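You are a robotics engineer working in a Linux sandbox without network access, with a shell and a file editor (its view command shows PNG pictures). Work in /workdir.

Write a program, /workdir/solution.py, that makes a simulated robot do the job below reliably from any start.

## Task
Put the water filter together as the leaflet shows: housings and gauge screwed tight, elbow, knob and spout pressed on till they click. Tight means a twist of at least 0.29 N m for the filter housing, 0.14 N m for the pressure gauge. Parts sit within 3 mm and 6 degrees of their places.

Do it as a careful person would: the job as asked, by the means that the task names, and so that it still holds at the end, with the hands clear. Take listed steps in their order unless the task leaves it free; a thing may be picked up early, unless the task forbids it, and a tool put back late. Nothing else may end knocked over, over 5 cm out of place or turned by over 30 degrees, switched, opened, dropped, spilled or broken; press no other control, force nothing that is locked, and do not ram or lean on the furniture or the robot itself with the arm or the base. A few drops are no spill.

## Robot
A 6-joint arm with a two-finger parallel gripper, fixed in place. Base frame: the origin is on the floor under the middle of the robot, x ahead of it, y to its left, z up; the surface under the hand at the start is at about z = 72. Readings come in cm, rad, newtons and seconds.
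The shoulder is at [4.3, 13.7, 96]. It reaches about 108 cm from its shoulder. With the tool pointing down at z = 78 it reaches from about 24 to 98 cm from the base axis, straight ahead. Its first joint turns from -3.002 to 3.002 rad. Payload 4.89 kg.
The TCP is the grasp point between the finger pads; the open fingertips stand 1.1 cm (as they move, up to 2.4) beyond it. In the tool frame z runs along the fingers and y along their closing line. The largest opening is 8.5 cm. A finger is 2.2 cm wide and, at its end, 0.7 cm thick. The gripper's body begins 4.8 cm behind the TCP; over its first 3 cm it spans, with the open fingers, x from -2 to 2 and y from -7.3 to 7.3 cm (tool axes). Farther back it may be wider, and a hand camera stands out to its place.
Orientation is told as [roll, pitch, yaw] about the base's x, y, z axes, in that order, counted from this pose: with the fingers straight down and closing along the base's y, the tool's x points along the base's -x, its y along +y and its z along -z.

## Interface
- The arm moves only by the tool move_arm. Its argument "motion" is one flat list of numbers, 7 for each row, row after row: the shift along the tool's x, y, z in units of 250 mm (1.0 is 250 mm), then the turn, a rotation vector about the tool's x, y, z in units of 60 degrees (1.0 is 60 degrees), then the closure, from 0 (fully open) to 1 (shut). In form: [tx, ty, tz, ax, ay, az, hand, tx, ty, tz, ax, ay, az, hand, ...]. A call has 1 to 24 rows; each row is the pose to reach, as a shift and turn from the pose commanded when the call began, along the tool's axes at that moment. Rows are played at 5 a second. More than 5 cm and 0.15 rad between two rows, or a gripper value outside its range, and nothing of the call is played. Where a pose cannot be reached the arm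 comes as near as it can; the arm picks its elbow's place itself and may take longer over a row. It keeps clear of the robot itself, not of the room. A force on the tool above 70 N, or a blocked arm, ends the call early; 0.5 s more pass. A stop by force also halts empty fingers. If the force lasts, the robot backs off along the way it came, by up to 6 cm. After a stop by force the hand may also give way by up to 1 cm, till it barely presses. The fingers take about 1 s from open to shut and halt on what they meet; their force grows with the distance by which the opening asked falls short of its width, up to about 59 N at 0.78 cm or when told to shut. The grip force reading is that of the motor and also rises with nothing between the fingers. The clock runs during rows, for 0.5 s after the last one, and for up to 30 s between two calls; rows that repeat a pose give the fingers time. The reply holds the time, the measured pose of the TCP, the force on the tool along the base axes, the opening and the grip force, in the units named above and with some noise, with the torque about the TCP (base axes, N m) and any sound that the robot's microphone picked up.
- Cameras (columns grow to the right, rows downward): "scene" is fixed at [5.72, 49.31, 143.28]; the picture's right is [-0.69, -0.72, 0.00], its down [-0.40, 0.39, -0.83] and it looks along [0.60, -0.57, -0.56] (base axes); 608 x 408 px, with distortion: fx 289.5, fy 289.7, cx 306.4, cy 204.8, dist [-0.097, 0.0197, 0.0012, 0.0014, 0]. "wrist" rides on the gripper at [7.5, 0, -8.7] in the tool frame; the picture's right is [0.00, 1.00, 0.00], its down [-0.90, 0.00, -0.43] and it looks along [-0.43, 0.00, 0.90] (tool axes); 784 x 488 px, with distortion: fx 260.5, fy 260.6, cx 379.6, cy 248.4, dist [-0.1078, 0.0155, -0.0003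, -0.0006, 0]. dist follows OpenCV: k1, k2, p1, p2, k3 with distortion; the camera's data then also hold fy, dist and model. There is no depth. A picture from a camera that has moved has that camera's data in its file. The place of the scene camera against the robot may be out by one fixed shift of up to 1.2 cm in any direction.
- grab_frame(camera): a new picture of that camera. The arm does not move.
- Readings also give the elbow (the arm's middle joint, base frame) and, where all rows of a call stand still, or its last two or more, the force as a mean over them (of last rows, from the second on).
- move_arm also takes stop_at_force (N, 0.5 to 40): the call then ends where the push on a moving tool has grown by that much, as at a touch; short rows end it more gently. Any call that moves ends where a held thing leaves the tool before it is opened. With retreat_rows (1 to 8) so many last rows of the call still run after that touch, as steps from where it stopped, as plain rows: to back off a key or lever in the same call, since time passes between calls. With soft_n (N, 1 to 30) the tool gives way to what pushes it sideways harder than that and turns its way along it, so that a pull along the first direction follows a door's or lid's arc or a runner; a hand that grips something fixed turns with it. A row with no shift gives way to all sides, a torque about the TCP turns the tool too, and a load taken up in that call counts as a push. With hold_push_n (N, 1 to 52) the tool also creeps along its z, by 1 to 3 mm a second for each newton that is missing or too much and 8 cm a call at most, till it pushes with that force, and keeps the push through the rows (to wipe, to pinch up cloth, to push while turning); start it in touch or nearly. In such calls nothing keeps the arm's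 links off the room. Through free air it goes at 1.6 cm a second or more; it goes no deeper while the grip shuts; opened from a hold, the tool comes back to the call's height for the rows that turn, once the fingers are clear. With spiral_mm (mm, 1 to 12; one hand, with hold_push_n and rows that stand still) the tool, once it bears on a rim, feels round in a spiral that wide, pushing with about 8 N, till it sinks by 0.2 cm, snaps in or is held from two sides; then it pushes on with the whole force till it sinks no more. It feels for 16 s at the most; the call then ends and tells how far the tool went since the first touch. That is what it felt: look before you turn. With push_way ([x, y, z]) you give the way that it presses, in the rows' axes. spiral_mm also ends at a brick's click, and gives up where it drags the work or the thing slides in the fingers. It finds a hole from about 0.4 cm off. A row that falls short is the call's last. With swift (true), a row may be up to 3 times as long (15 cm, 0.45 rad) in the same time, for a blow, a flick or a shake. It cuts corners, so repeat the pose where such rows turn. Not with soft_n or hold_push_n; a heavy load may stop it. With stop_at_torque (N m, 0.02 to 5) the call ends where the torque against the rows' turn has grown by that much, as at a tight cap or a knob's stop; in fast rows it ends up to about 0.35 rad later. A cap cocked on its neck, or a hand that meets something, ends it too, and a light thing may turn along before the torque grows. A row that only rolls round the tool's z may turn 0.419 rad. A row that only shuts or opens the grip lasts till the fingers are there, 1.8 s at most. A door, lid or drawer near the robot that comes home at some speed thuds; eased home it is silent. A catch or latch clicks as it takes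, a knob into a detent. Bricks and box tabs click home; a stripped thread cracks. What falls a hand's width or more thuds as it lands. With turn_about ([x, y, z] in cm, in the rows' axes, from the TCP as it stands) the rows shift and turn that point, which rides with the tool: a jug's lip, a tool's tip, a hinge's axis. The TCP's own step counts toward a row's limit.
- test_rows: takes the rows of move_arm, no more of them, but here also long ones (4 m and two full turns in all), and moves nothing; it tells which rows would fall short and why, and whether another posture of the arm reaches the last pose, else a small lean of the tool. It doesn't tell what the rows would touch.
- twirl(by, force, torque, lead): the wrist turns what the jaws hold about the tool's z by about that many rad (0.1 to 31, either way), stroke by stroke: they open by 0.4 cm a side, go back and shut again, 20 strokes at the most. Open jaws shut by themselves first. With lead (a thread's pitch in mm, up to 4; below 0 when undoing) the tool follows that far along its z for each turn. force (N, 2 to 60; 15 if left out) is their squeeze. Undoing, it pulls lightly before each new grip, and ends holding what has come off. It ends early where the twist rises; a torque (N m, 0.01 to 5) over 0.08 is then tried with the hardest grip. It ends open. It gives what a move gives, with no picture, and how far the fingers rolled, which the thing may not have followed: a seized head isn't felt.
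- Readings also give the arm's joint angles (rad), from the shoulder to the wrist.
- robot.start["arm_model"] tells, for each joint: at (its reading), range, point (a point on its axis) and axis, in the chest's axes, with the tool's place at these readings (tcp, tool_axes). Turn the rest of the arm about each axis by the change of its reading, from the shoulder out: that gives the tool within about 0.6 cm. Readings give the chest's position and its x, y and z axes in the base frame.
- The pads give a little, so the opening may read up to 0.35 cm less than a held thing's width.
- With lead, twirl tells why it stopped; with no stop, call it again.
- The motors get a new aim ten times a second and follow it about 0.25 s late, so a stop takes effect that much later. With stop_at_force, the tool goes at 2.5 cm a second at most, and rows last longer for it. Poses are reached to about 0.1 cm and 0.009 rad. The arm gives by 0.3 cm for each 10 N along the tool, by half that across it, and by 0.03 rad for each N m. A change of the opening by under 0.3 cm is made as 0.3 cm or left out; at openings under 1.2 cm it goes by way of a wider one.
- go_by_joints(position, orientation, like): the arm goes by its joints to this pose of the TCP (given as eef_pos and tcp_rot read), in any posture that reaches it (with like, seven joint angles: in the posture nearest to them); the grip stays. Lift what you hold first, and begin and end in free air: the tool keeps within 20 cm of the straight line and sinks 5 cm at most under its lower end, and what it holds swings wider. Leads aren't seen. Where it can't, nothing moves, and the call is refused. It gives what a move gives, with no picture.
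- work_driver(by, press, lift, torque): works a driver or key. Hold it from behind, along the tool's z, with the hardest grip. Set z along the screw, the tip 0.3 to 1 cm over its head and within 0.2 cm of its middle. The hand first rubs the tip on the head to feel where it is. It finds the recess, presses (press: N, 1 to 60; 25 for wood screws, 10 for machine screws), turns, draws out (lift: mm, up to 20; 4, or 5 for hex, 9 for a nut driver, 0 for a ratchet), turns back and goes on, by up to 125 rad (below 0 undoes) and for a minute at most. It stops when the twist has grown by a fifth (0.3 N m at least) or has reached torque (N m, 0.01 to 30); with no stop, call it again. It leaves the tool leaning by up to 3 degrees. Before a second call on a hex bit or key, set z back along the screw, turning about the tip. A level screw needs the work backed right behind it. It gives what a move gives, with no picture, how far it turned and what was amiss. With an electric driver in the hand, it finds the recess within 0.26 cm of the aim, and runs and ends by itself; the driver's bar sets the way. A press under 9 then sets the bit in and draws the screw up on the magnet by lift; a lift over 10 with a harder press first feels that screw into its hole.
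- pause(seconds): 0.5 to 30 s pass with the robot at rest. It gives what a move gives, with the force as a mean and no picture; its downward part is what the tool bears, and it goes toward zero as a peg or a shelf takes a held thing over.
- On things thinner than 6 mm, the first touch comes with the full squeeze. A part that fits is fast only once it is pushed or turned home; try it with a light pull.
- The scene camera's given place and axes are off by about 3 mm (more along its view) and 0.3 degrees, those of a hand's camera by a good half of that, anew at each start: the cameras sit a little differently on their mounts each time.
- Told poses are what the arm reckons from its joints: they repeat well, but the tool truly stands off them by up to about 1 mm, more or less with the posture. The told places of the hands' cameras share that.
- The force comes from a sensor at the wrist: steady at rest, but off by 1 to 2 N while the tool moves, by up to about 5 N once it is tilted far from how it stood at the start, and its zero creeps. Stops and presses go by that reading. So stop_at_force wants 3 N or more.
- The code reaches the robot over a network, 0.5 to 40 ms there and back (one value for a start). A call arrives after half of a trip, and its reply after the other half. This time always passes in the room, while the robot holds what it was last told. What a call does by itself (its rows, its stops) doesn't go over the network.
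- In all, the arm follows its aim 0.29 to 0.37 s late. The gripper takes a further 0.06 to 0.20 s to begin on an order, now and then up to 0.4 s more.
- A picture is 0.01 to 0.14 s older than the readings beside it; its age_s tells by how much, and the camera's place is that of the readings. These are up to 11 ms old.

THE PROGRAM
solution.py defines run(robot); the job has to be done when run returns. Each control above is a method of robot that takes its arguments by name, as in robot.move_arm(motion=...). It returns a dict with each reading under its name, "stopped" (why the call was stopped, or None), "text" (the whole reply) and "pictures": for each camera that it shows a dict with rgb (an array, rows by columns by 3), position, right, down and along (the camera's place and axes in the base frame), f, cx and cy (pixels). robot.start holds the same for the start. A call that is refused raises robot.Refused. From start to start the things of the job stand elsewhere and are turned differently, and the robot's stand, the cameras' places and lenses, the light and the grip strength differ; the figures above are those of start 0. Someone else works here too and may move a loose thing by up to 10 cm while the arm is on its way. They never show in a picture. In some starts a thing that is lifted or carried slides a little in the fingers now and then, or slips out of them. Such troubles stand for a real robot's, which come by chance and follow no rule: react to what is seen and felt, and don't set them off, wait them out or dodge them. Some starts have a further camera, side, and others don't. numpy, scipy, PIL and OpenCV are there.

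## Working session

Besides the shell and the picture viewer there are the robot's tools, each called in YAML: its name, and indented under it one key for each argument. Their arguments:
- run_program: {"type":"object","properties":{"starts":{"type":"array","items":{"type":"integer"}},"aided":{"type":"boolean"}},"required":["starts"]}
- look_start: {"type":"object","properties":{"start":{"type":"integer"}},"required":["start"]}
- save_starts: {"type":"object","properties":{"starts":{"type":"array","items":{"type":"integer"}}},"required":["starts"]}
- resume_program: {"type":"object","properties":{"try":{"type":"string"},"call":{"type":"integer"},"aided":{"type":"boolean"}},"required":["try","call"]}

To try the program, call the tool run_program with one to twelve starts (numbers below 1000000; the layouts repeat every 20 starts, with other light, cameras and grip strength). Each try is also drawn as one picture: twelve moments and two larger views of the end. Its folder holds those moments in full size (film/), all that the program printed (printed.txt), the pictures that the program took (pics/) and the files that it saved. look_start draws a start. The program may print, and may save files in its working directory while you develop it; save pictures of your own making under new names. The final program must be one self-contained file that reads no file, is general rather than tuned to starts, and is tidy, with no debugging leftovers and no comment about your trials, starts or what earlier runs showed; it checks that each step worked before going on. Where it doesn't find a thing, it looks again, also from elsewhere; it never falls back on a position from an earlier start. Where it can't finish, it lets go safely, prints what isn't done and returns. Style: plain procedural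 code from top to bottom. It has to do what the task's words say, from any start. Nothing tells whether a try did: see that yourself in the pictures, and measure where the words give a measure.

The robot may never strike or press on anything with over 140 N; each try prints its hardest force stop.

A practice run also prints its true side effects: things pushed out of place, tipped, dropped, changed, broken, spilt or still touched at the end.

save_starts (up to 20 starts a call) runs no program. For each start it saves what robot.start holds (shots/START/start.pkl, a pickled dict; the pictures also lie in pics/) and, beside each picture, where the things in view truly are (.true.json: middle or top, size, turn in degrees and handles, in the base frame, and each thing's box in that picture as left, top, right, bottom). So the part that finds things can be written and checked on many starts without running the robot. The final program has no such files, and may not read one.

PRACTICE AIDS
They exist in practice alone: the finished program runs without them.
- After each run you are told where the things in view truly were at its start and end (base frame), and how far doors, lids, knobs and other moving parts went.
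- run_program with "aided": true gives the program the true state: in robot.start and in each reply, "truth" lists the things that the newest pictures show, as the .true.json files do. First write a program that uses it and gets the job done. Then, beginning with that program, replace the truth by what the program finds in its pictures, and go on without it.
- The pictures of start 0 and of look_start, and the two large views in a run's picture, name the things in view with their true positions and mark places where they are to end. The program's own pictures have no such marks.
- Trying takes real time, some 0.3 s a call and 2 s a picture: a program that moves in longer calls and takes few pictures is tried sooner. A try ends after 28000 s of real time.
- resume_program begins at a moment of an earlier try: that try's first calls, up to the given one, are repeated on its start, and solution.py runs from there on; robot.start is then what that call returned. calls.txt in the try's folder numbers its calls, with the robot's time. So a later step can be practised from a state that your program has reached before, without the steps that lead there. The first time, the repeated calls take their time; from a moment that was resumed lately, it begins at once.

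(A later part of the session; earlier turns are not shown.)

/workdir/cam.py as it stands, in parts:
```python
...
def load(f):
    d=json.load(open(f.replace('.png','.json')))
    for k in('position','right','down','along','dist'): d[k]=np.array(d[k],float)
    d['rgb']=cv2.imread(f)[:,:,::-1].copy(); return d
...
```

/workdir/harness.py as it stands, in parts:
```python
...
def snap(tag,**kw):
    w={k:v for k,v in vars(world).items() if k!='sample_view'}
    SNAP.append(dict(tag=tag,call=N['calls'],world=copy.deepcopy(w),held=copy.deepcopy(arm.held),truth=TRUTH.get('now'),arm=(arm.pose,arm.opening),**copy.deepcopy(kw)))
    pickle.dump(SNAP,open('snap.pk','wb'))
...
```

```bash
cd /workdir && ./L 038_start12 | grep -av "^BASE\|^WITHDRAW\|^PLAN none\|^SURVEY\|^   " | cut -c1-180 | head -64
```

```text
/workdir/runs/038_start12
STEP 0 seal call 37 cpu 36
PLAN 0.0s hold [-1.79 1.79 0.25] cost 0.04 tilt 0 spin 44 -> [79.29 1.29 80.00] tilt 0 spin -5
PLAN 0.0s hold [-1.79 1.79 0.25] cost 0.03 tilt 0 spin 44 -> [79.29 1.29 80.00] tilt 0 spin -5
PLAN 0.1s hold [-2.53 0.00 0.25] cost 0.08 tilt 0 spin 89 -> [79.29 1.29 80.00] tilt 0 spin -5
INSPECT 1s seal c[63.56 16.57 73.61] tilt 0.4 head -2.1 ERR[0.06 -0.03 0.01] ttilt 0.0 tyaw -92.0 merit 2.20 sup 0.65 agr 0.77 [19, 20, 21]
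PLAN 0.0s hold [-1.79 1.79 0.25] cost 0.04 tilt 0 spin 43 -> [79.29 1.29 80.00] tilt 0 spin -5
HOVER True seal c[63.56 16.57 73.63] tilt 0.5 head -3.6 ERR[0.06 -0.03 0.03] ttilt 0.0 tyaw -92.0 sup 0.63 agr 0.77/0.78 22
REF seal c[63.55 16.59 73.63] tilt 0.5 head -2.1 ERR[0.05 -0.11 -0.07] ttilt 1.0 tyaw -92.0 w 0.79
DROP seal [79.29 1.29 82.55]
PRINT seal dropped on purpose
TRUE [([64.0, 30.9, 73.6], 0), ([63.8, 23.8, 73.6], 0), ([78.7, 2.6, 76.8], 23)] FOUND ['[63.85 23.70 73.61]', '[64.12 30.82 73.62]', '[78.86 2.37 76.03]']
STEP 0 seal call 97 cpu 96
PLAN 0.0s hold [-0.97 -2.34 0.25] cost 0.03 tilt 0 spin -23 -> [79.31 1.29 80.00] tilt 0 spin -13
PLAN 0.1s hold [-1.79 -1.79 0.25] cost 0.06 tilt 0 spin -46 -> [79.31 1.29 80.00] tilt 0 spin -5
INSPECT 2s seal c[63.85 23.70 73.63] tilt 0.4 head -1.7 ERR[0.05 -0.10 0.03] ttilt 0.0 tyaw -92.0 merit 2.15 sup 0.63 agr 0.75 [41, 42, 43]
PLAN 0.0s hold [-1.79 1.79 0.25] cost 0.03 tilt 0 spin 43 -> [79.31 1.29 80.00] tilt 0 spin -5
HOVER True seal c[63.84 23.71 73.65] tilt 0.4 head -2.2 ERR[0.04 -0.09 0.05] ttilt 0.0 tyaw -92.0 sup 0.62 agr 0.77/0.76 44
REF seal c[63.88 23.66 73.65] tilt 0.4 head -1.7 ERR[0.08 -0.04 -0.05] ttilt 0.0 tyaw -93.0 w 0.79
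GRIP 46 kept seal c[79.25 1.33 82.49] tilt 0.2 head -50.2 ERR[0.05 -0.17 -0.01] ttilt 0.0 tyaw -141.0
PRINT seal the seal is not on its seat
ONSEAT 2s []
TRUE [([64.0, 30.9, 73.6], 0), ([77.6, -1.8, 77.0], 28), ([80.2, 2.5, 76.8], 23)] FOUND ['[64.01 30.80 73.56]', '[77.57 -1.88 76.98]', '[80.21 2.25 75.97]']
STEP 0 seal call 245 cpu 189
PLAN 0.0s hold [-0.00 -2.53 0.25] cost 0.01 tilt 0 spin 0 -> [79.27 1.34 80.00] tilt 0 spin -5
PLAN 3.2s hold [-0.00 -2.53 0.25] cost 0.20 tilt 15 spin -92 -> [58.00 0.75 72.70] tilt 25 spin -20
INSPECT 3s seal c[77.58 -1.88 77.03] tilt 28.7 head -85.5 ERR[-0.02 -0.08 0.03] ttilt 28.0 tyaw -110.0 merit 1.74 sup 0.71 agr 0.73 [72, 73, 74]
PLAN 1.6s hold [-0.00 -2.53 0.25] cost 0.08 tilt 0 spin -86 -> [53.94 -5.14 73.29] tilt 0 spin -26
HOVER True seal c[77.58 -1.89 77.03] tilt 28.9 head -85.7 ERR[-0.02 -0.09 0.03] ttilt 28.0 tyaw -110.0 sup 0.69 agr 0.73/0.75 75
REF seal c[77.65 -1.88 77.03] tilt 28.9 head -85.5 ERR[0.15 -0.08 0.03] ttilt 28.0 tyaw -108.0 w 0.94
GRIP 77 kept seal c[54.03 -5.25 76.53] tilt 28.7 head -25.6 ERR[0.13 -0.05 0.03] ttilt 27.0 tyaw -48.0
INSPECT 2s seal c[53.61 -5.00 72.17] tilt 0.5 head -0.5 ERR[0.01 -0.10 -0.03] ttilt 0.0 tyaw -46.0 merit 2.19 sup 0.69 agr 0.82 [78, 79, 80]
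DRAG True
INSPECT 4s seal c[47.57 -1.29 72.20] tilt 0.6 head -0.6 ERR[0.07 -0.09 -0.00] ttilt 0.0 tyaw -46.0 merit 2.30 sup 0.70 agr 0.83 [84, 85, 86]
PLAN 0.0s hold [-2.34 -0.97 0.25] cost 0.05 tilt 0 spin -68 -> [79.27 1.34 80.00] tilt 0 spin -12
HOVER True seal c[47.56 -1.29 72.20] tilt 0.9 head -0.7 ERR[0.06 -0.09 0.00] ttilt 0.0 tyaw -46.0 sup 0.68 agr 0.95/0.89 87
REF seal c[47.56 -1.29 72.20] tilt 0.9 head -0.6 ERR[0.06 0.01 -0.10] ttilt 0.0 tyaw -46.0 w 0.79
GRIP 89 kept seal c[79.35 1.31 82.60] tilt 0.2 head 54.8 ERR[0.05 0.01 -0.00] ttilt 1.0 tyaw 9.0
PRINT seal the seal is not on its seat
ONSEAT 2s []
TRUE [([64.0, 30.9, 73.6], 0), ([77.8, 1.8, 76.8], 23), ([80.2, 3.8, 77.4], 38)] FOUND ['[64.10 30.80 73.59]', '[80.29 3.73 77.38]', '[82.73 -11.76 74.79]']
STEP 0 seal call 434 cpu 299
PLAN 0.0s hold [-0.00 -2.53 0.25] cost 0.02 tilt 0 spin -1 -> [79.30 1.33 80.00] tilt 0 spin -5
PLAN 2.8s hold [1.79 1.79 0.25] cost 0.35 tilt 24 spin 42 -> [62.00 6.50 72.70] tilt 31 spin -5
PLAN 0.2s hold [-1.79 -1.79 0.25] cost 0.08 tilt 0 spin -93 -> [61.97 6.25 74.86] tilt 0 spin -3
INSPECT 2s seal c[80.28 3.73 77.44] tilt 38.3 head -98.7 ERR[0.08 -0.07 0.04] ttilt 38.0 tyaw -143.0 merit 1.79 sup 0.72 agr 0.78 [115, 116, 117]
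PLAN 1.8s hold [1.79 1.79 0.25] cost 0.04 tilt 0 spin 28 -> [53.85 -5.55 73.69] tilt 0 spin -32
HOVER True seal c[80.27 3.73 77.44] tilt 38.4 head -99.0 ERR[0.07 -0.07 0.04] ttilt 38.0 tyaw -143.0 sup 0.70 agr 0.72/0.76 118
REF seal c[80.27 3.73 77.44] tilt 38.4 head -98.7 ERR[0.07 -0.27 -0.36] ttilt 30.0 tyaw -140.0 w 0.76
GRIP 120 kept seal c[54.01 -5.47 76.87] tilt 38.4 head -158.8 ERR[-0.19 -0.17 -0.33] ttilt 30.0 tyaw 160.0
INSPECT 3s seal c[53.73 -5.24 72.20] tilt 0.4 head -0.5 ERR[0.03 -0.04 0.00] ttilt 0.0 tyaw 161.0 merit 2.27 sup 0.74 agr 0.83 [121, 122, 123]
PLAN 0.0s hold [-1.79 -1.79 0.25] cost 0.02 tilt 0 spin -46 -> [79.30 1.33 80.00] tilt 0 spin -5
HOVER True seal c[53.73 -5.25 72.21] tilt 0.5 head -1.3 ERR[0.03 -0.05 0.01] ttilt 0.0 tyaw 161.0 sup 0.72 agr 0.94/0.89 124
REF seal c[53.67 -5.31 72.21] tilt 0.5 head -0.5 ERR[0.07 -0.01 -0.09] ttilt 0.0 tyaw 161.0 w 0.79
GRIP 126 kept seal c[79.34 1.24 82.57] tilt 0.4 head 39.9 ERR[0.04 -0.06 -0.03] ttilt 1.0 tyaw -159.0
PRINT seal the seal is not on its seat
ONSEAT 2s []
TRUE [([64.0, 30.9, 73.6], 0), ([77.8, 1.2, 76.8], 23), ([78.7, -2.2, 77.0], 27)] FOUND ['[64.07 30.80 73.60]', '[78.69 -2.23 76.97]', '[82.67 -12.94 75.20]']
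STEP 0 seal call 611 cpu 399
PLAN 0.0s hold [-0.00 -2.53 0.25] cost 0.02 tilt 0 spin -1 -> [79.27 1.34 80.00] tilt 0 spin -5
PLAN 2.8s hold [-1.79 -1.79 0.25] cost 0.09 tilt 6 spin 49 -> [50.00 0.72 72.70] tilt 27 spin -20
PLAN 0.3s hold [-1.79 -1.79 0.25] cost 0.08 tilt 0 spin -97 -> [61.97 6.47 74.84] tilt 0 spin -7
INSPECT 3s seal c[82.50 -13.02 76.21] tilt 86.7 head 79.7 ERR[3.80 -10.82 -0.79] ttilt 27.0 tyaw 141.0 merit 1.19 sup 0.39 agr 0.45 [152, 153, 154]
PLAN 0.3s hold [-2.34 0.97 0.25] cost 0.08 tilt 0 spin -95 -> [61.97 6.47 74.85] tilt 0 spin -5
```

```bash
cd /workdir && ./L 038_start6 | grep -av "^BASE\|^WITHDRAW\|^SURVEY\|^   " | awk '/STEP 2 seal/{p=1} /STEP 3/{p=0} p' | cut -c1-170 | head -50; grep -a -A1 "^SURVEY" runs/038_start15/log.txt | grep -a "^   [a-z]" | head -8; ./L 038_start15 | grep -a "sediment c" | cut -c1-170
```

```text
STEP 2 seal call 252 cpu 177
INSPECT 1s seal c[61.00 6.64 74.48] tilt 56.9 head -179.1 ERR[-0.00 -0.06 -0.02] ttilt 58.0 tyaw -143.0 merit 1.63 sup 0.63 agr 0.71 [74, 75, 76]
PLAN none 0.0s
PLAN none 3.6s
PLAN none 3.4s
DRAG False
PRINT seal the seal cannot be gripped
TRUE [([70.1, -6.7, 75.7], 0), ([70.0, 2.2, 75.7], 0), ([61.0, 6.7, 74.5], 58)] FOUND ['[60.99 6.65 74.52]']
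STEP 2 seal call 299 cpu 243
INSPECT 2s seal c[61.02 6.65 74.49] tilt 56.8 head 141.6 ERR[0.02 -0.05 -0.01] ttilt 58.0 tyaw -143.0 merit 1.63 sup 0.64 agr 0.70 [93, 94, 95]
PLAN none 0.0s
PLAN none 3.6s
PLAN none 3.7s
DRAG False
PRINT seal the seal cannot be gripped
TRUE [([70.1, -6.7, 75.7], 0), ([70.0, 2.2, 75.7], 0), ([61.0, 6.7, 74.5], 58)] FOUND ['[60.99 6.65 74.52]']
STEP 2 seal call 364 cpu 323
INSPECT 2s seal c[60.99 6.64 74.46] tilt 57.1 head 46.6 ERR[-0.01 -0.06 -0.04] ttilt 58.0 tyaw -143.0 merit 1.67 sup 0.68 agr 0.69 [120, 121, 122]
PLAN none 0.0s
PLAN none 3.2s
PLAN 1.6s hold [-2.34 0.97 0.25] cost 0.65 tilt 35 spin -3 -> [48.05 -11.66 74.33] tilt 35 spin -33
PLAN 0.1s hold [0.00 0.00 9.30] cost 0.05 tilt 0 spin 37 -> [45.60 3.72 74.80] tilt 0 spin 7
MOUTH -0.041
INSPECT 1s housing c[53.52 1.49 74.82] tilt 89.5 head 127.4 ERR[0.12 0.09 0.02] ttilt 90.0 tyaw -53.0 merit 2.35 sup 0.69 agr 0.88 [123, 124, 125]
PLAN 0.2s hold [0.00 0.00 3.60] cost 0.35 tilt 0 spin 37 -> [58.40 5.37 74.80] tilt 0 spin 7
HOVER True housing c[53.45 1.43 74.84] tilt 89.5 head 127.4 ERR[0.05 0.03 0.04] ttilt 90.0 tyaw -53.0 sup 0.68 agr 0.90/0.89 126
REF housing c[53.40 1.51 74.84] tilt 89.5 head 127.4 ERR[0.10 0.11 0.04] ttilt 90.0 tyaw -52.0 w 5.61
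GRIP 128 kept housing c[51.96 4.56 77.87] tilt 89.1 head 97.3 ERR[0.16 0.06 0.07] ttilt 90.0 tyaw -83.0
INSPECT 2s seal c[61.00 6.67 74.50] tilt 57.1 head 46.6 ERR[-0.00 -0.03 0.00] ttilt 58.0 tyaw -143.0 merit 1.65 sup 0.65 agr 0.70 [129, 130, 131]
PLAN none 0.0s
PLAN none 3.3s
PLAN 1.6s hold [-2.34 0.97 0.25] cost 0.65 tilt 35 spin -3 -> [48.05 -11.66 74.33] tilt 35 spin -33
PLAN 0.1s hold [0.00 0.00 9.30] cost 0.02 tilt 0 spin 7 -> [58.40 5.37 74.80] tilt 0 spin 7
MOUTH -0.039
INSPECT 1s housing c[52.09 4.16 74.72] tilt 89.9 head 97.5 ERR[0.19 -0.04 -0.08] ttilt 90.0 tyaw -83.0 merit 2.46 sup 0.72 agr 0.90 [132, 133, 134]
PLAN 0.1s hold [0.00 0.00 9.30] cost 0.02 tilt 0 spin 8 -> [58.39 5.39 74.80] tilt 0 spin 8
HOVER True housing c[52.02 4.15 74.77] tilt 89.9 head 97.5 ERR[0.12 -0.05 -0.03] ttilt 90.0 tyaw -83.0 sup 0.67 agr 0.87/0.89 135
REF housing c[52.03 4.11 74.77] tilt 89.9 head 97.5 ERR[0.13 0.01 -0.03] ttilt 90.0 tyaw -83.0 w 5.51
DROP housing [52.00 4.54 77.81]
PRINT seal dropped on purpose
TRUE [([70.1, -6.7, 75.7], 0), ([70.0, 2.2, 75.7], 0), ([61.1, 6.8, 74.5], 57)] FOUND ['[61.05 6.72 74.52]']
STEP 2 seal call 489 cpu 390
INSPECT 2s seal c[61.07 6.76 74.51] tilt 57.7 head 101.7 ERR[-0.03 -0.04 0.01] ttilt 57.0 tyaw -143.0 merit 1.63 sup 0.64 agr 0.69 [161, 162, 163]
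PLAN none 0.0s
PLAN none 3.2s
PLAN none 3.3s
DRAG False
PRINT seal the seal cannot be gripped
TRUE [([70.1, -6.7, 75.7], 0), ([70.0, 2.2, 75.7], 0), ([61.1, 6.8, 74.5], 57)] FOUND ['[61.04 6.73 74.55]']
STEP 2 seal call 563 cpu 470
   soft2.07 knob2.14 elbo2.29 hous2.22 hous1.48 hous1.50 carb1.93 seal2.12 seal2.11 seal2.05 sedi1.02 gaug1.65 spou1.34
   soft2.09 knob2.12 elbo2.25 hous2.29 hous1.41 hous1.46 carb1.91 seal2.08 seal2.02 seal1.73 gaug1.60 spou1.32
   soft2.09 knob2.13 elbo2.26 hous2.30 hous1.43 hous1.47 carb1.93 seal1.77 seal1.74 gaug1.57 spou1.35 sedi1.01
   soft2.09 knob2.16 elbo2.26 hous2.19 hous1.40 hous1.43 carb1.95 seal2.34 gaug1.63 spou1.38
   soft2.05 knob2.12 elbo2.24 hous2.24 hous1.41 hous1.47 carb1.93 gaug1.58 spou1.38
   soft2.02 knob2.15 elbo2.23 hous2.31 hous1.40 hous1.46 carb1.88 gaug1.60 spou1.43
   soft2.03 knob2.12 elbo2.24 hous2.32 hous1.41 hous1.46 carb1.88 sedi0.93 gaug1.57 spou1.43
   soft2.05 knob2.15 elbo2.26 hous2.02 hous1.44 hous1.46 carb1.56 gaug1.55 spou1.41
STEP 3 sediment call 429 cpu 257
STEP 3 sediment call 497 cpu 313
STEP 3 sediment call 553 cpu 375
STEP 3 sediment call 609 cpu 423
INSPECT 2s sediment c[55.90 -4.25 77.19] tilt 0.1 head -0.1 ERR[-0.00 0.05 -0.01] ttilt 0.0 tyaw -165.0 merit 1.34 sup 0.66 agr 0.38 [205, 206, 207]
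HOVER True sediment c[55.90 -4.26 77.17] tilt 0.0 head 0.2 ERR[0.00 0.04 -0.03] ttilt 0.0 tyaw -165.0 sup 0.68 agr 0.67/0.49 208
REF sediment c[55.92 -4.19 77.17] tilt 0.0 head -0.1 ERR[0.02 0.01 -0.13] ttilt 0.0 tyaw -165.0 w 3.87
GRIP 210 kept sediment c[79.31 11.83 87.58] tilt 0.3 head 15.5 ERR[0.01 0.03 -0.12] ttilt 0.0 tyaw -149.0
```

```bash
cd /workdir && grep -a "^STEP\|^DROP\|^PRINT\|^GAVEUP\|^TRUE\|^DRAG" runs/038_start12/log.txt | awk '/STEP 3 /{p=1} p' | grep -av "on purpose" | cut -c1-170 | head -60
```

```text
STEP 3 sediment call 1060 cpu 691
DROP sediment [78.80 -9.97 90.62]
TRUE [([83.7, -17.8, 74.5], 97)] FOUND []
STEP 3 sediment call 1153 cpu 758
PRINT sediment no sediment is to be seen
TRUE [([83.7, -17.8, 74.5], 97)] FOUND ['[80.95 -20.59 74.45]']
STEP 3 sediment call 1212 cpu 813
PRINT sediment the sediment seems to have moved
TRUE [([83.7, -17.8, 74.5], 97)] FOUND ['[81.41 -20.69 74.36]']
STEP 3 sediment call 1291 cpu 874
PRINT sediment the fingers met something on their way to the sediment
TRUE [([83.7, -17.9, 73.9], 90)] FOUND ['[83.44 -19.07 74.01]']
STEP 3 sediment call 1369 cpu 931
DRAG True
DRAG True
DRAG True
DRAG True
DRAG True
DRAG True
DRAG True
DRAG True
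PRINT sediment the sediment cannot be brought upright
GAVEUP sediment
STEP 4 carbon call 1535 cpu 1082
DROP carbon [78.68 -48.27 90.61]
TRUE [([78.6, -48.0, 77.8], 0)] FOUND ['[78.63 -48.17 77.84]']
STEP 4 carbon call 1600 cpu 1119
STEP 5 softener call 1635 cpu 1122
DROP softener [77.47 -20.03 85.85]
TRUE [([77.4, -23.0, 76.6], 55)] FOUND ['[77.49 -23.17 76.50]']
STEP 5 softener call 1698 cpu 1158
STEP 6 housing call 1759 cpu 1166
DROP housing [77.04 11.20 93.37]
TRUE [([76.5, 31.2, 79.0], 0), ([72.2, 23.8, 79.0], 0), ([85.3, 7.8, 77.4], 76)] FOUND ['[72.23 23.83 79.04]', '[76.46 31.11 79.01]', '[84.82 8.29 77.69]']
STEP 6 housing call 1826 cpu 1226
PRINT housing the housing did not run down its thread
TRUE [([76.5, 31.2, 79.0], 0), ([57.7, 20.1, 75.3], 90), ([85.3, 7.9, 77.3], 76)] FOUND ['[57.64 20.02 75.28]', '[76.49 31.20 79.04]', '[85.27 7.92 77.39]']
STEP 6 housing call 1980 cpu 1303
PRINT housing the housing did not run down its thread
TRUE [([76.5, 31.2, 79.0], 0), ([56.2, 15.3, 76.0], 96), ([85.3, 7.9, 77.3], 76)] FOUND ['[56.18 15.22 75.92]', '[76.48 31.21 79.04]', '[84.85 7.96 77.34]']
STEP 6 housing call 2167 cpu 1382
PRINT housing the housing did not run down its thread
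TRUE [([76.5, 31.2, 79.0], 0), ([57.2, 11.6, 76.0], 78), ([85.3, 7.9, 77.3], 76)] FOUND ['[57.08 11.53 75.59]', '[76.49 31.20 79.04]', '[84.97 8.30 77.96]']
STEP 6 housing call 2357 cpu 1465
PRINT housing the housing did not run down its thread
GAVEUP housing
STEP 7 housing call 2553 cpu 1529
DROP housing [58.15 9.43 81.47]
TRUE [([76.5, 31.2, 79.0], 0), ([60.4, 11.7, 76.0], 78), ([68.8, 22.9, 75.8], 94)] FOUND ['[60.42 11.72 75.68]', '[68.76 22.82 75.67]']
STEP 7 housing call 2621 cpu 1568
PRINT housing the part slipped out of the fingers
TRUE [([76.5, 31.2, 79.0], 0), ([60.7, 11.9, 76.0], 78), ([69.1, 22.9, 75.8], 94)] FOUND ['[60.70 11.95 75.64]', '[69.08 22.75 75.74]']
STEP 7 housing call 2699 cpu 1620
PRINT housing stopped in row 4: the force on the tool passed its limit at 88 N (the readings are from after the stop); the commanded pose is now the measured one
TRUE [([76.5, 31.2, 79.0], 0), ([60.7, 11.9, 76.0], 78), ([69.1, 22.9, 75.8], 94)] FOUND ['[60.69 11.96 75.63]', '[69.09 22.76 75.73]']
STEP 7 housing call 2776 cpu 1671
PRINT housing stopped in row 4: the force on the tool passed its limit at 89 N (the readings are from after the stop); the commanded pose is now the measured one
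TRUE [([76.6, 31.2, 79.0], 0), ([60.7, 11.9, 76.0], 78), ([69.1, 22.9, 75.8], 94)] FOUND ['[60.69 11.97 75.63]', '[69.09 22.76 75.75]']
STEP 7 housing call 2851 cpu 1726
STEP 8 housing call 2947 cpu 1739
```

```bash
cd /workdir && awk '/STEP 7 housing call 2699/{p=1} /STEP 7 housing call 2776/{p=0} p' runs/038_start12/log.txt | grep -av "#   e" | awk '/INSPECT/{p=1} /WITHDRAW/{p=0} p' | cut -c1-190; echo; ./L 038_start12 | awk '/STEP 7 housing call 2621/{p=1} /STEP 7 housing call 2699/{p=0} /STEP 7 housing call 2851/{p=1} p' | grep -av "^BASE\|^SURVEY\|^   \|^TRUE" | cut -c1-170 | head -70
```

```text
INSPECT 2s housing c[69.17 22.73 75.78] tilt 94.4 head 149.2 ERR[0.07 -0.17 -0.02] ttilt 94.0 tyaw -52.0 merit 1.95 sup 0.62 agr 0.65 [729, 730, 731]
PLAN none 0.3s
PLAN 0.4s hold [0.00 0.00 9.30] cost 0.53 tilt 45 spin 59 -> [58.00 -5.28 72.00] tilt 49 spin -35
    #2709 1  [63.85 36.36 92.00] r [-0.11 0.11 -0.11] F [0.30 -1.00 1.00] M [0.19 0.04 -0.04] w 6.91 0.0  
    #2710 13  [72.71 28.74 90.99] r [0.00 45.21 59.13] F [2.50 -1.00 -0.70] M [0.11 0.29 -0.32] w 6.91 0.1  
    #2711 4  [73.65 28.60 84.09] r [-5.39 42.00 54.60] F [0.70 -1.40 3.50] M [0.11 -0.02 -0.21] w 6.98 0.1 stopped in row 4: the force on the tool passed its limit at  
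PRINT housing stopped in row 4: the force on the tool passed its limit at 88 N (the readings are from after the stop); the commanded pose is now the measured one

STEP 7 housing call 2621 cpu 1568
PLAN none 0.3s
PLAN 0.4s hold [0.00 0.00 3.60] cost 0.66 tilt 35 spin 68 -> [62.00 6.71 72.00] tilt 48 spin -5
PLAN none 0.3s
PLAN 0.5s hold [0.00 0.00 9.30] cost 0.53 tilt 45 spin 60 -> [62.00 -1.29 72.00] tilt 50 spin -20
MOUTH 0.039
INSPECT 2s housing c[60.47 11.57 76.02] tilt 78.8 head 156.7 ERR[0.07 -0.13 0.02] ttilt 78.0 tyaw -53.0 merit 2.14 sup 0.66 agr 0.78 [699, 700, 701]
PLAN none 0.4s
PLAN 0.2s hold [0.00 0.00 9.30] cost 0.20 tilt 24 spin 67 -> [62.00 6.71 72.00] tilt 55 spin -5
HOVER True housing c[60.45 11.58 76.09] tilt 78.0 head 157.1 ERR[0.05 -0.12 0.09] ttilt 78.0 tyaw -53.0 sup 0.69 agr 0.80/0.79 702
REF housing c[60.48 11.57 76.09] tilt 78.0 head 157.1 ERR[0.08 -0.03 0.09] ttilt 78.0 tyaw -53.0 w 5.47
PRINT housing the part slipped out of the fingers
WITHDRAW call 2644 held None
STEP 7 housing call 2851 cpu 1726
PLAN none 0.3s
PLAN 0.8s hold [0.00 0.00 3.60] cost 0.66 tilt 35 spin 70 -> [62.00 6.72 72.00] tilt 49 spin -5
PLAN none 0.3s
PLAN 0.5s hold [0.00 0.00 9.30] cost 0.53 tilt 45 spin 59 -> [58.00 -5.28 72.00] tilt 50 spin -35
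MOUTH 0.043
INSPECT 2s housing c[60.82 11.78 76.00] tilt 79.0 head 158.0 ERR[0.12 -0.12 -0.00] ttilt 78.0 tyaw -53.0 merit 2.10 sup 0.63 agr 0.77 [785, 786, 787]
PLAN none 0.4s
PLAN 0.2s hold [0.00 0.00 9.30] cost 0.30 tilt 28 spin 62 -> [62.00 6.72 72.00] tilt 55 spin -5
HOVER True housing c[60.74 11.73 76.07] tilt 77.1 head 158.8 ERR[0.04 -0.17 0.07] ttilt 78.0 tyaw -53.0 sup 0.66 agr 0.80/0.79 788
REF housing c[60.78 11.71 76.08] tilt 77.1 head 158.8 ERR[0.08 -0.09 0.08] ttilt 78.0 tyaw -52.0 w 5.54
GRIP 790 kept housing c[61.99 6.73 81.46] tilt 0.1 head 100.0 ERR[0.09 -0.07 -0.04] ttilt 1.0 tyaw -150.0
MOUTH 0.023
INSPECT 2s housing c[61.94 6.77 78.41] tilt 0.0 head -0.0 ERR[0.04 -0.03 0.01] ttilt 0.0 tyaw -150.0 merit 1.81 sup 0.54 agr 0.79 [791, 792, 793]
PLAN 3.7s hold [0.00 0.00 9.30] cost 0.00 tilt 0 spin -5 -> [78.50 -7.47 76.90] tilt 0 spin -40
HOVER True housing c[61.93 6.75 78.35] tilt 0.0 head -0.1 ERR[0.03 -0.05 -0.05] ttilt 0.0 tyaw -150.0 sup 0.53 agr 0.72/0.77 794
REF housing c[61.93 6.75 78.35] tilt 0.0 head -0.0 ERR[0.03 -0.05 -0.05] ttilt 0.0 tyaw -150.0 w 5.54
GRIP 796 kept housing c[78.48 -7.47 97.60] tilt 0.3 head -35.2 ERR[-0.02 -0.07 -0.10] ttilt 0.0 tyaw 174.0
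LANDED 76.83
TURNED 1081
STEP 8 housing call 2947 cpu 1739
MOUTH 0.050
INSPECT 1s housing c[69.23 22.75 75.75] tilt 94.3 head 149.1 ERR[0.13 -0.15 -0.05] ttilt 94.0 tyaw -52.0 merit 2.12 sup 0.69 agr 0.74 [798, 799, 800]
PLAN none 0.3s
PLAN 0.4s hold [0.00 0.00 9.30] cost 0.53 tilt 45 spin 59 -> [62.00 6.72 72.00] tilt 49 spin -5
PRINT housing stopped in row 4: the force on the tool passed its limit at 91 N (the readings are from after the stop); the commanded pose is now the measured one
WITHDRAW call 2960 held None
STEP 8 housing call 3002 cpu 1769
MOUTH 0.046
INSPECT 2s housing c[69.21 22.74 75.81] tilt 94.8 head 148.9 ERR[0.11 -0.16 0.01] ttilt 94.0 tyaw -52.0 merit 2.12 sup 0.70 agr 0.74 [818, 819, 820]
PLAN none 0.3s
PLAN 0.4s hold [0.00 0.00 9.30] cost 0.52 tilt 45 spin 59 -> [62.00 6.48 72.00] tilt 50 spin -5
PRINT housing stopped in row 4: the force on the tool passed its limit at 88 N (the readings are from after the stop); the commanded pose is now the measured one
WITHDRAW call 3013 held None
STEP 8 housing call 3076 cpu 1809
MOUTH 0.048
INSPECT 2s housing c[69.21 22.76 75.85] tilt 95.2 head 148.9 ERR[0.11 -0.14 0.05] ttilt 94.0 tyaw -52.0 merit 2.15 sup 0.72 agr 0.74 [846, 847, 848]
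PLAN none 0.3s
PLAN 0.4s hold [0.00 0.00 9.30] cost 0.52 tilt 45 spin 59 -> [62.00 6.49 72.00] tilt 50 spin -5
PRINT housing stopped in row 4: the force on the tool passed its limit at 92 N (the readings are from after the stop); the commanded pose is now the measured one
WITHDRAW call 3088 held None
STEP 8 housing call 3151 cpu 1849
MOUTH 0.050
INSPECT 2s housing c[69.19 22.78 75.85] tilt 95.2 head 148.9 ERR[0.09 -0.12 0.05] ttilt 94.0 tyaw -52.0 merit 2.11 sup 0.69 agr 0.73 [874, 875, 876]
PLAN none 0.3s
PLAN 0.4s hold [0.00 0.00 9.30] cost 0.52 tilt 45 spin 59 -> [62.00 6.49 72.00] tilt 50 spin -5
PRINT housing stopped in row 4: the force on the tool passed its limit at 92 N (the readings are from after the stop); the commanded pose is now the measured one
WITHDRAW call 3162 held None
STEP 8 housing call 3224 cpu 1888
MOUTH 0.046
INSPECT 2s housing c[69.22 22.78 75.82] tilt 94.9 head 149.0 ERR[0.12 -0.12 0.02] ttilt 94.0 tyaw -52.0 merit 2.12 sup 0.69 agr 0.74 [902, 903, 904]
PLAN none 0.3s
PLAN 0.4s hold [0.00 0.00 9.30] cost 0.53 tilt 45 spin 59 -> [62.00 6.51 72.00] tilt 50 spin -5
PRINT housing stopped in row 4: the force on the tool passed its limit at 90 N (the readings are from after the stop); the commanded pose is now the measured one
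GAVEUP housing
WITHDRAW call 3239 held None
WITHDRAW call 3240 held None
```

```bash
cd /workdir && awk '/STEP 3 sediment call 1369/{p=1} /GAVEUP sediment/{p=0} p' runs/038_start12/log.txt | grep -a "INSPECT\|stop_at_force': 6" | cut -c1-175; ./L 038_start12 | awk '/STEP 3 sediment call 1153/{p=1} /STEP 3 sediment call 1369/{p=0} p' | grep -a "INSPECT\|HOVER\|^   " | cut -c1-170; python3 - <<'EOF'
import pickle,sol,numpy as np
S=[s for s in pickle.load(open('runs/038_start12/snap.pk','rb')) if s['call']<=1369][-1]['world']
print(S['base'].round(2)[:2],[(p[:3,3].round(1),h) for p,h in S['leaflet']],[(t[0][0][:3,3].round(1)) for t in S['trays']])
EOF
```

```text
INSPECT 2s sediment c[83.56 -17.99 73.89] tilt 90.0 head -3.3 ERR[-0.14 -0.09 -0.01] ttilt 90.0 tyaw 176.0 merit 1.47 sup 0.64 agr 0.68 [410, 411, 412]
    #1385 12 {'stop_at_force': 6.0} [83.57 -14.28 77.57] r [0.11 0.00 -90.13] F [0.10 4.40 0.90] M [0.11 -0.07 -0.02] w 0.0 52.9  
INSPECT 2s sediment c[83.91 -20.57 73.97] tilt 89.7 head 0.7 ERR[-0.09 -0.07 -0.03] ttilt 90.0 tyaw 179.0 merit 1.57 sup 0.64 agr 0.71 [413, 414, 415]
    #1399 11 {'stop_at_force': 6.0} [82.90 -24.72 77.13] r [30.88 26.87 -37.41] F [1.20 2.00 3.50] M [-0.56 0.08 0.10] w 0.0 49.3  
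INSPECT 2s sediment c[84.17 -17.76 73.85] tilt 89.7 head 2.0 ERR[-0.03 -0.06 -0.05] ttilt 90.0 tyaw -179.0 merit 1.36 sup 0.63 agr 0.63 [416, 417, 418]
    #1413 12 {'stop_at_force': 6.0} [84.16 -13.94 77.40] r [-19.82 -0.11 0.11] F [-0.20 -0.50 0.10] M [0.10 -0.02 -0.04] w 0.0 48.9  
INSPECT 2s sediment c[83.96 -20.46 73.89] tilt 90.4 head 2.3 ERR[-0.14 -0.06 -0.01] ttilt 90.0 tyaw -180.0 merit 1.53 sup 0.63 agr 0.67 [419, 420, 421]
    #1429 11 {'stop_at_force': 6.0} [82.39 -22.87 77.53] r [-5.44 19.42 -105.88] F [-0.40 2.90 3.60] M [-0.37 0.08 0.00] w 0.0 49.1 stopped in row 8: the force on the tool cha
INSPECT 2s sediment c[84.18 -20.42 73.89] tilt 90.7 head 3.0 ERR[-0.12 -0.12 -0.01] ttilt 90.0 tyaw -179.0 merit 1.54 sup 0.67 agr 0.65 [422, 423, 424]
    #1443 11 {'stop_at_force': 6.0} [82.02 -23.41 77.56] r [-14.21 14.09 -136.82] F [-0.20 0.60 2.40] M [-0.20 -0.06 -0.04] w 0.0 49.5 stopped in row 6: the force on the tool 
INSPECT 2s sediment c[84.10 -20.34 74.15] tilt 93.6 head 3.9 ERR[-0.20 -0.04 0.25] ttilt 90.0 tyaw -179.0 merit 1.49 sup 0.61 agr 0.65 [425, 426, 427]
    #1458 11 {'stop_at_force': 6.0} [82.87 -21.55 78.13] r [5.39 19.42 -119.18] F [-0.50 1.60 4.80] M [-0.16 0.01 -0.06] w 0.0 49.4 stopped in row 9: the force on the tool cha
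INSPECT 2s sediment c[84.14 -20.32 74.02] tilt 92.1 head 3.3 ERR[-0.16 -0.12 0.12] ttilt 90.0 tyaw -179.0 merit 1.53 sup 0.63 agr 0.68 [428, 429, 430]
    #1472 11 {'stop_at_force': 6.0} [82.65 -22.64 77.84] r [-5.39 19.08 -105.88] F [-0.50 1.40 3.60] M [-0.18 0.06 0.00] w 0.0 48.8 stopped in row 8: the force on the tool cha
INSPECT 2s sediment c[84.16 -20.09 73.92] tilt 91.0 head 3.0 ERR[-0.14 -0.09 0.02] ttilt 90.0 tyaw -179.0 merit 1.52 sup 0.68 agr 0.66 [431, 432, 433]
    #1490 12 {'stop_at_force': 6.0} [84.16 -16.04 77.60] r [-20.00 0.11 0.40] F [1.30 4.30 1.30] M [0.21 0.14 -0.07] w 0.0 48.6  
   soft1.97 knob2.15 elbo2.08 hous1.39 hous1.40 hous1.35 carb1.92 sedi1.18 gaug1.73 spou1.23
INSPECT 3s sediment c[80.70 -20.64 74.45] tilt 89.0 head 75.5 ERR[-3.00 -2.84 -0.05] ttilt 97.0 tyaw 178.0 merit 0.93 sup 0.16 agr 0.61 [352, 353, 354]
HOVER False sediment c[79.14 -19.99 74.49] tilt 88.8 head 71.3 ERR[-4.56 -2.19 -0.01] ttilt 97.0 tyaw 178.0 sup 0.36 agr 0.56/0.61 355
   soft1.96 knob2.15 elbo2.07 hous1.39 hous1.40 hous1.36 carb1.91 sedi1.13 gaug1.71 spou1.23
INSPECT 2s sediment c[81.55 -20.20 74.37] tilt 88.5 head 78.6 ERR[-2.15 -2.40 -0.13] ttilt 97.0 tyaw 178.0 merit 0.90 sup 0.18 agr 0.62 [381, 382, 383]
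HOVER True sediment c[81.57 -20.26 74.13] tilt 89.1 head 86.1 ERR[-2.13 -2.46 -0.37] ttilt 97.0 tyaw 178.0 sup 0.21 agr 0.20/0.45 384
   soft1.95 knob2.15 elbo2.08 hous1.37 hous1.41 hous1.37 carb1.94 sedi1.19 gaug1.72 spou1.24
[[ 1.    0.09 -0.   75.82]
 [-0.09  1.    0.   -7.21]] [(array([92.7, -2.5, 85.2]), array([ 0.35      , 21.        , 15.22538998])), (array([94.7, -2.5, 72.2]), array([ 9.65, 21.  ,  0.25]))] [array([68.8, 23.7, 72.3]), array([ 68.8, -35.5,  72.3])]
```

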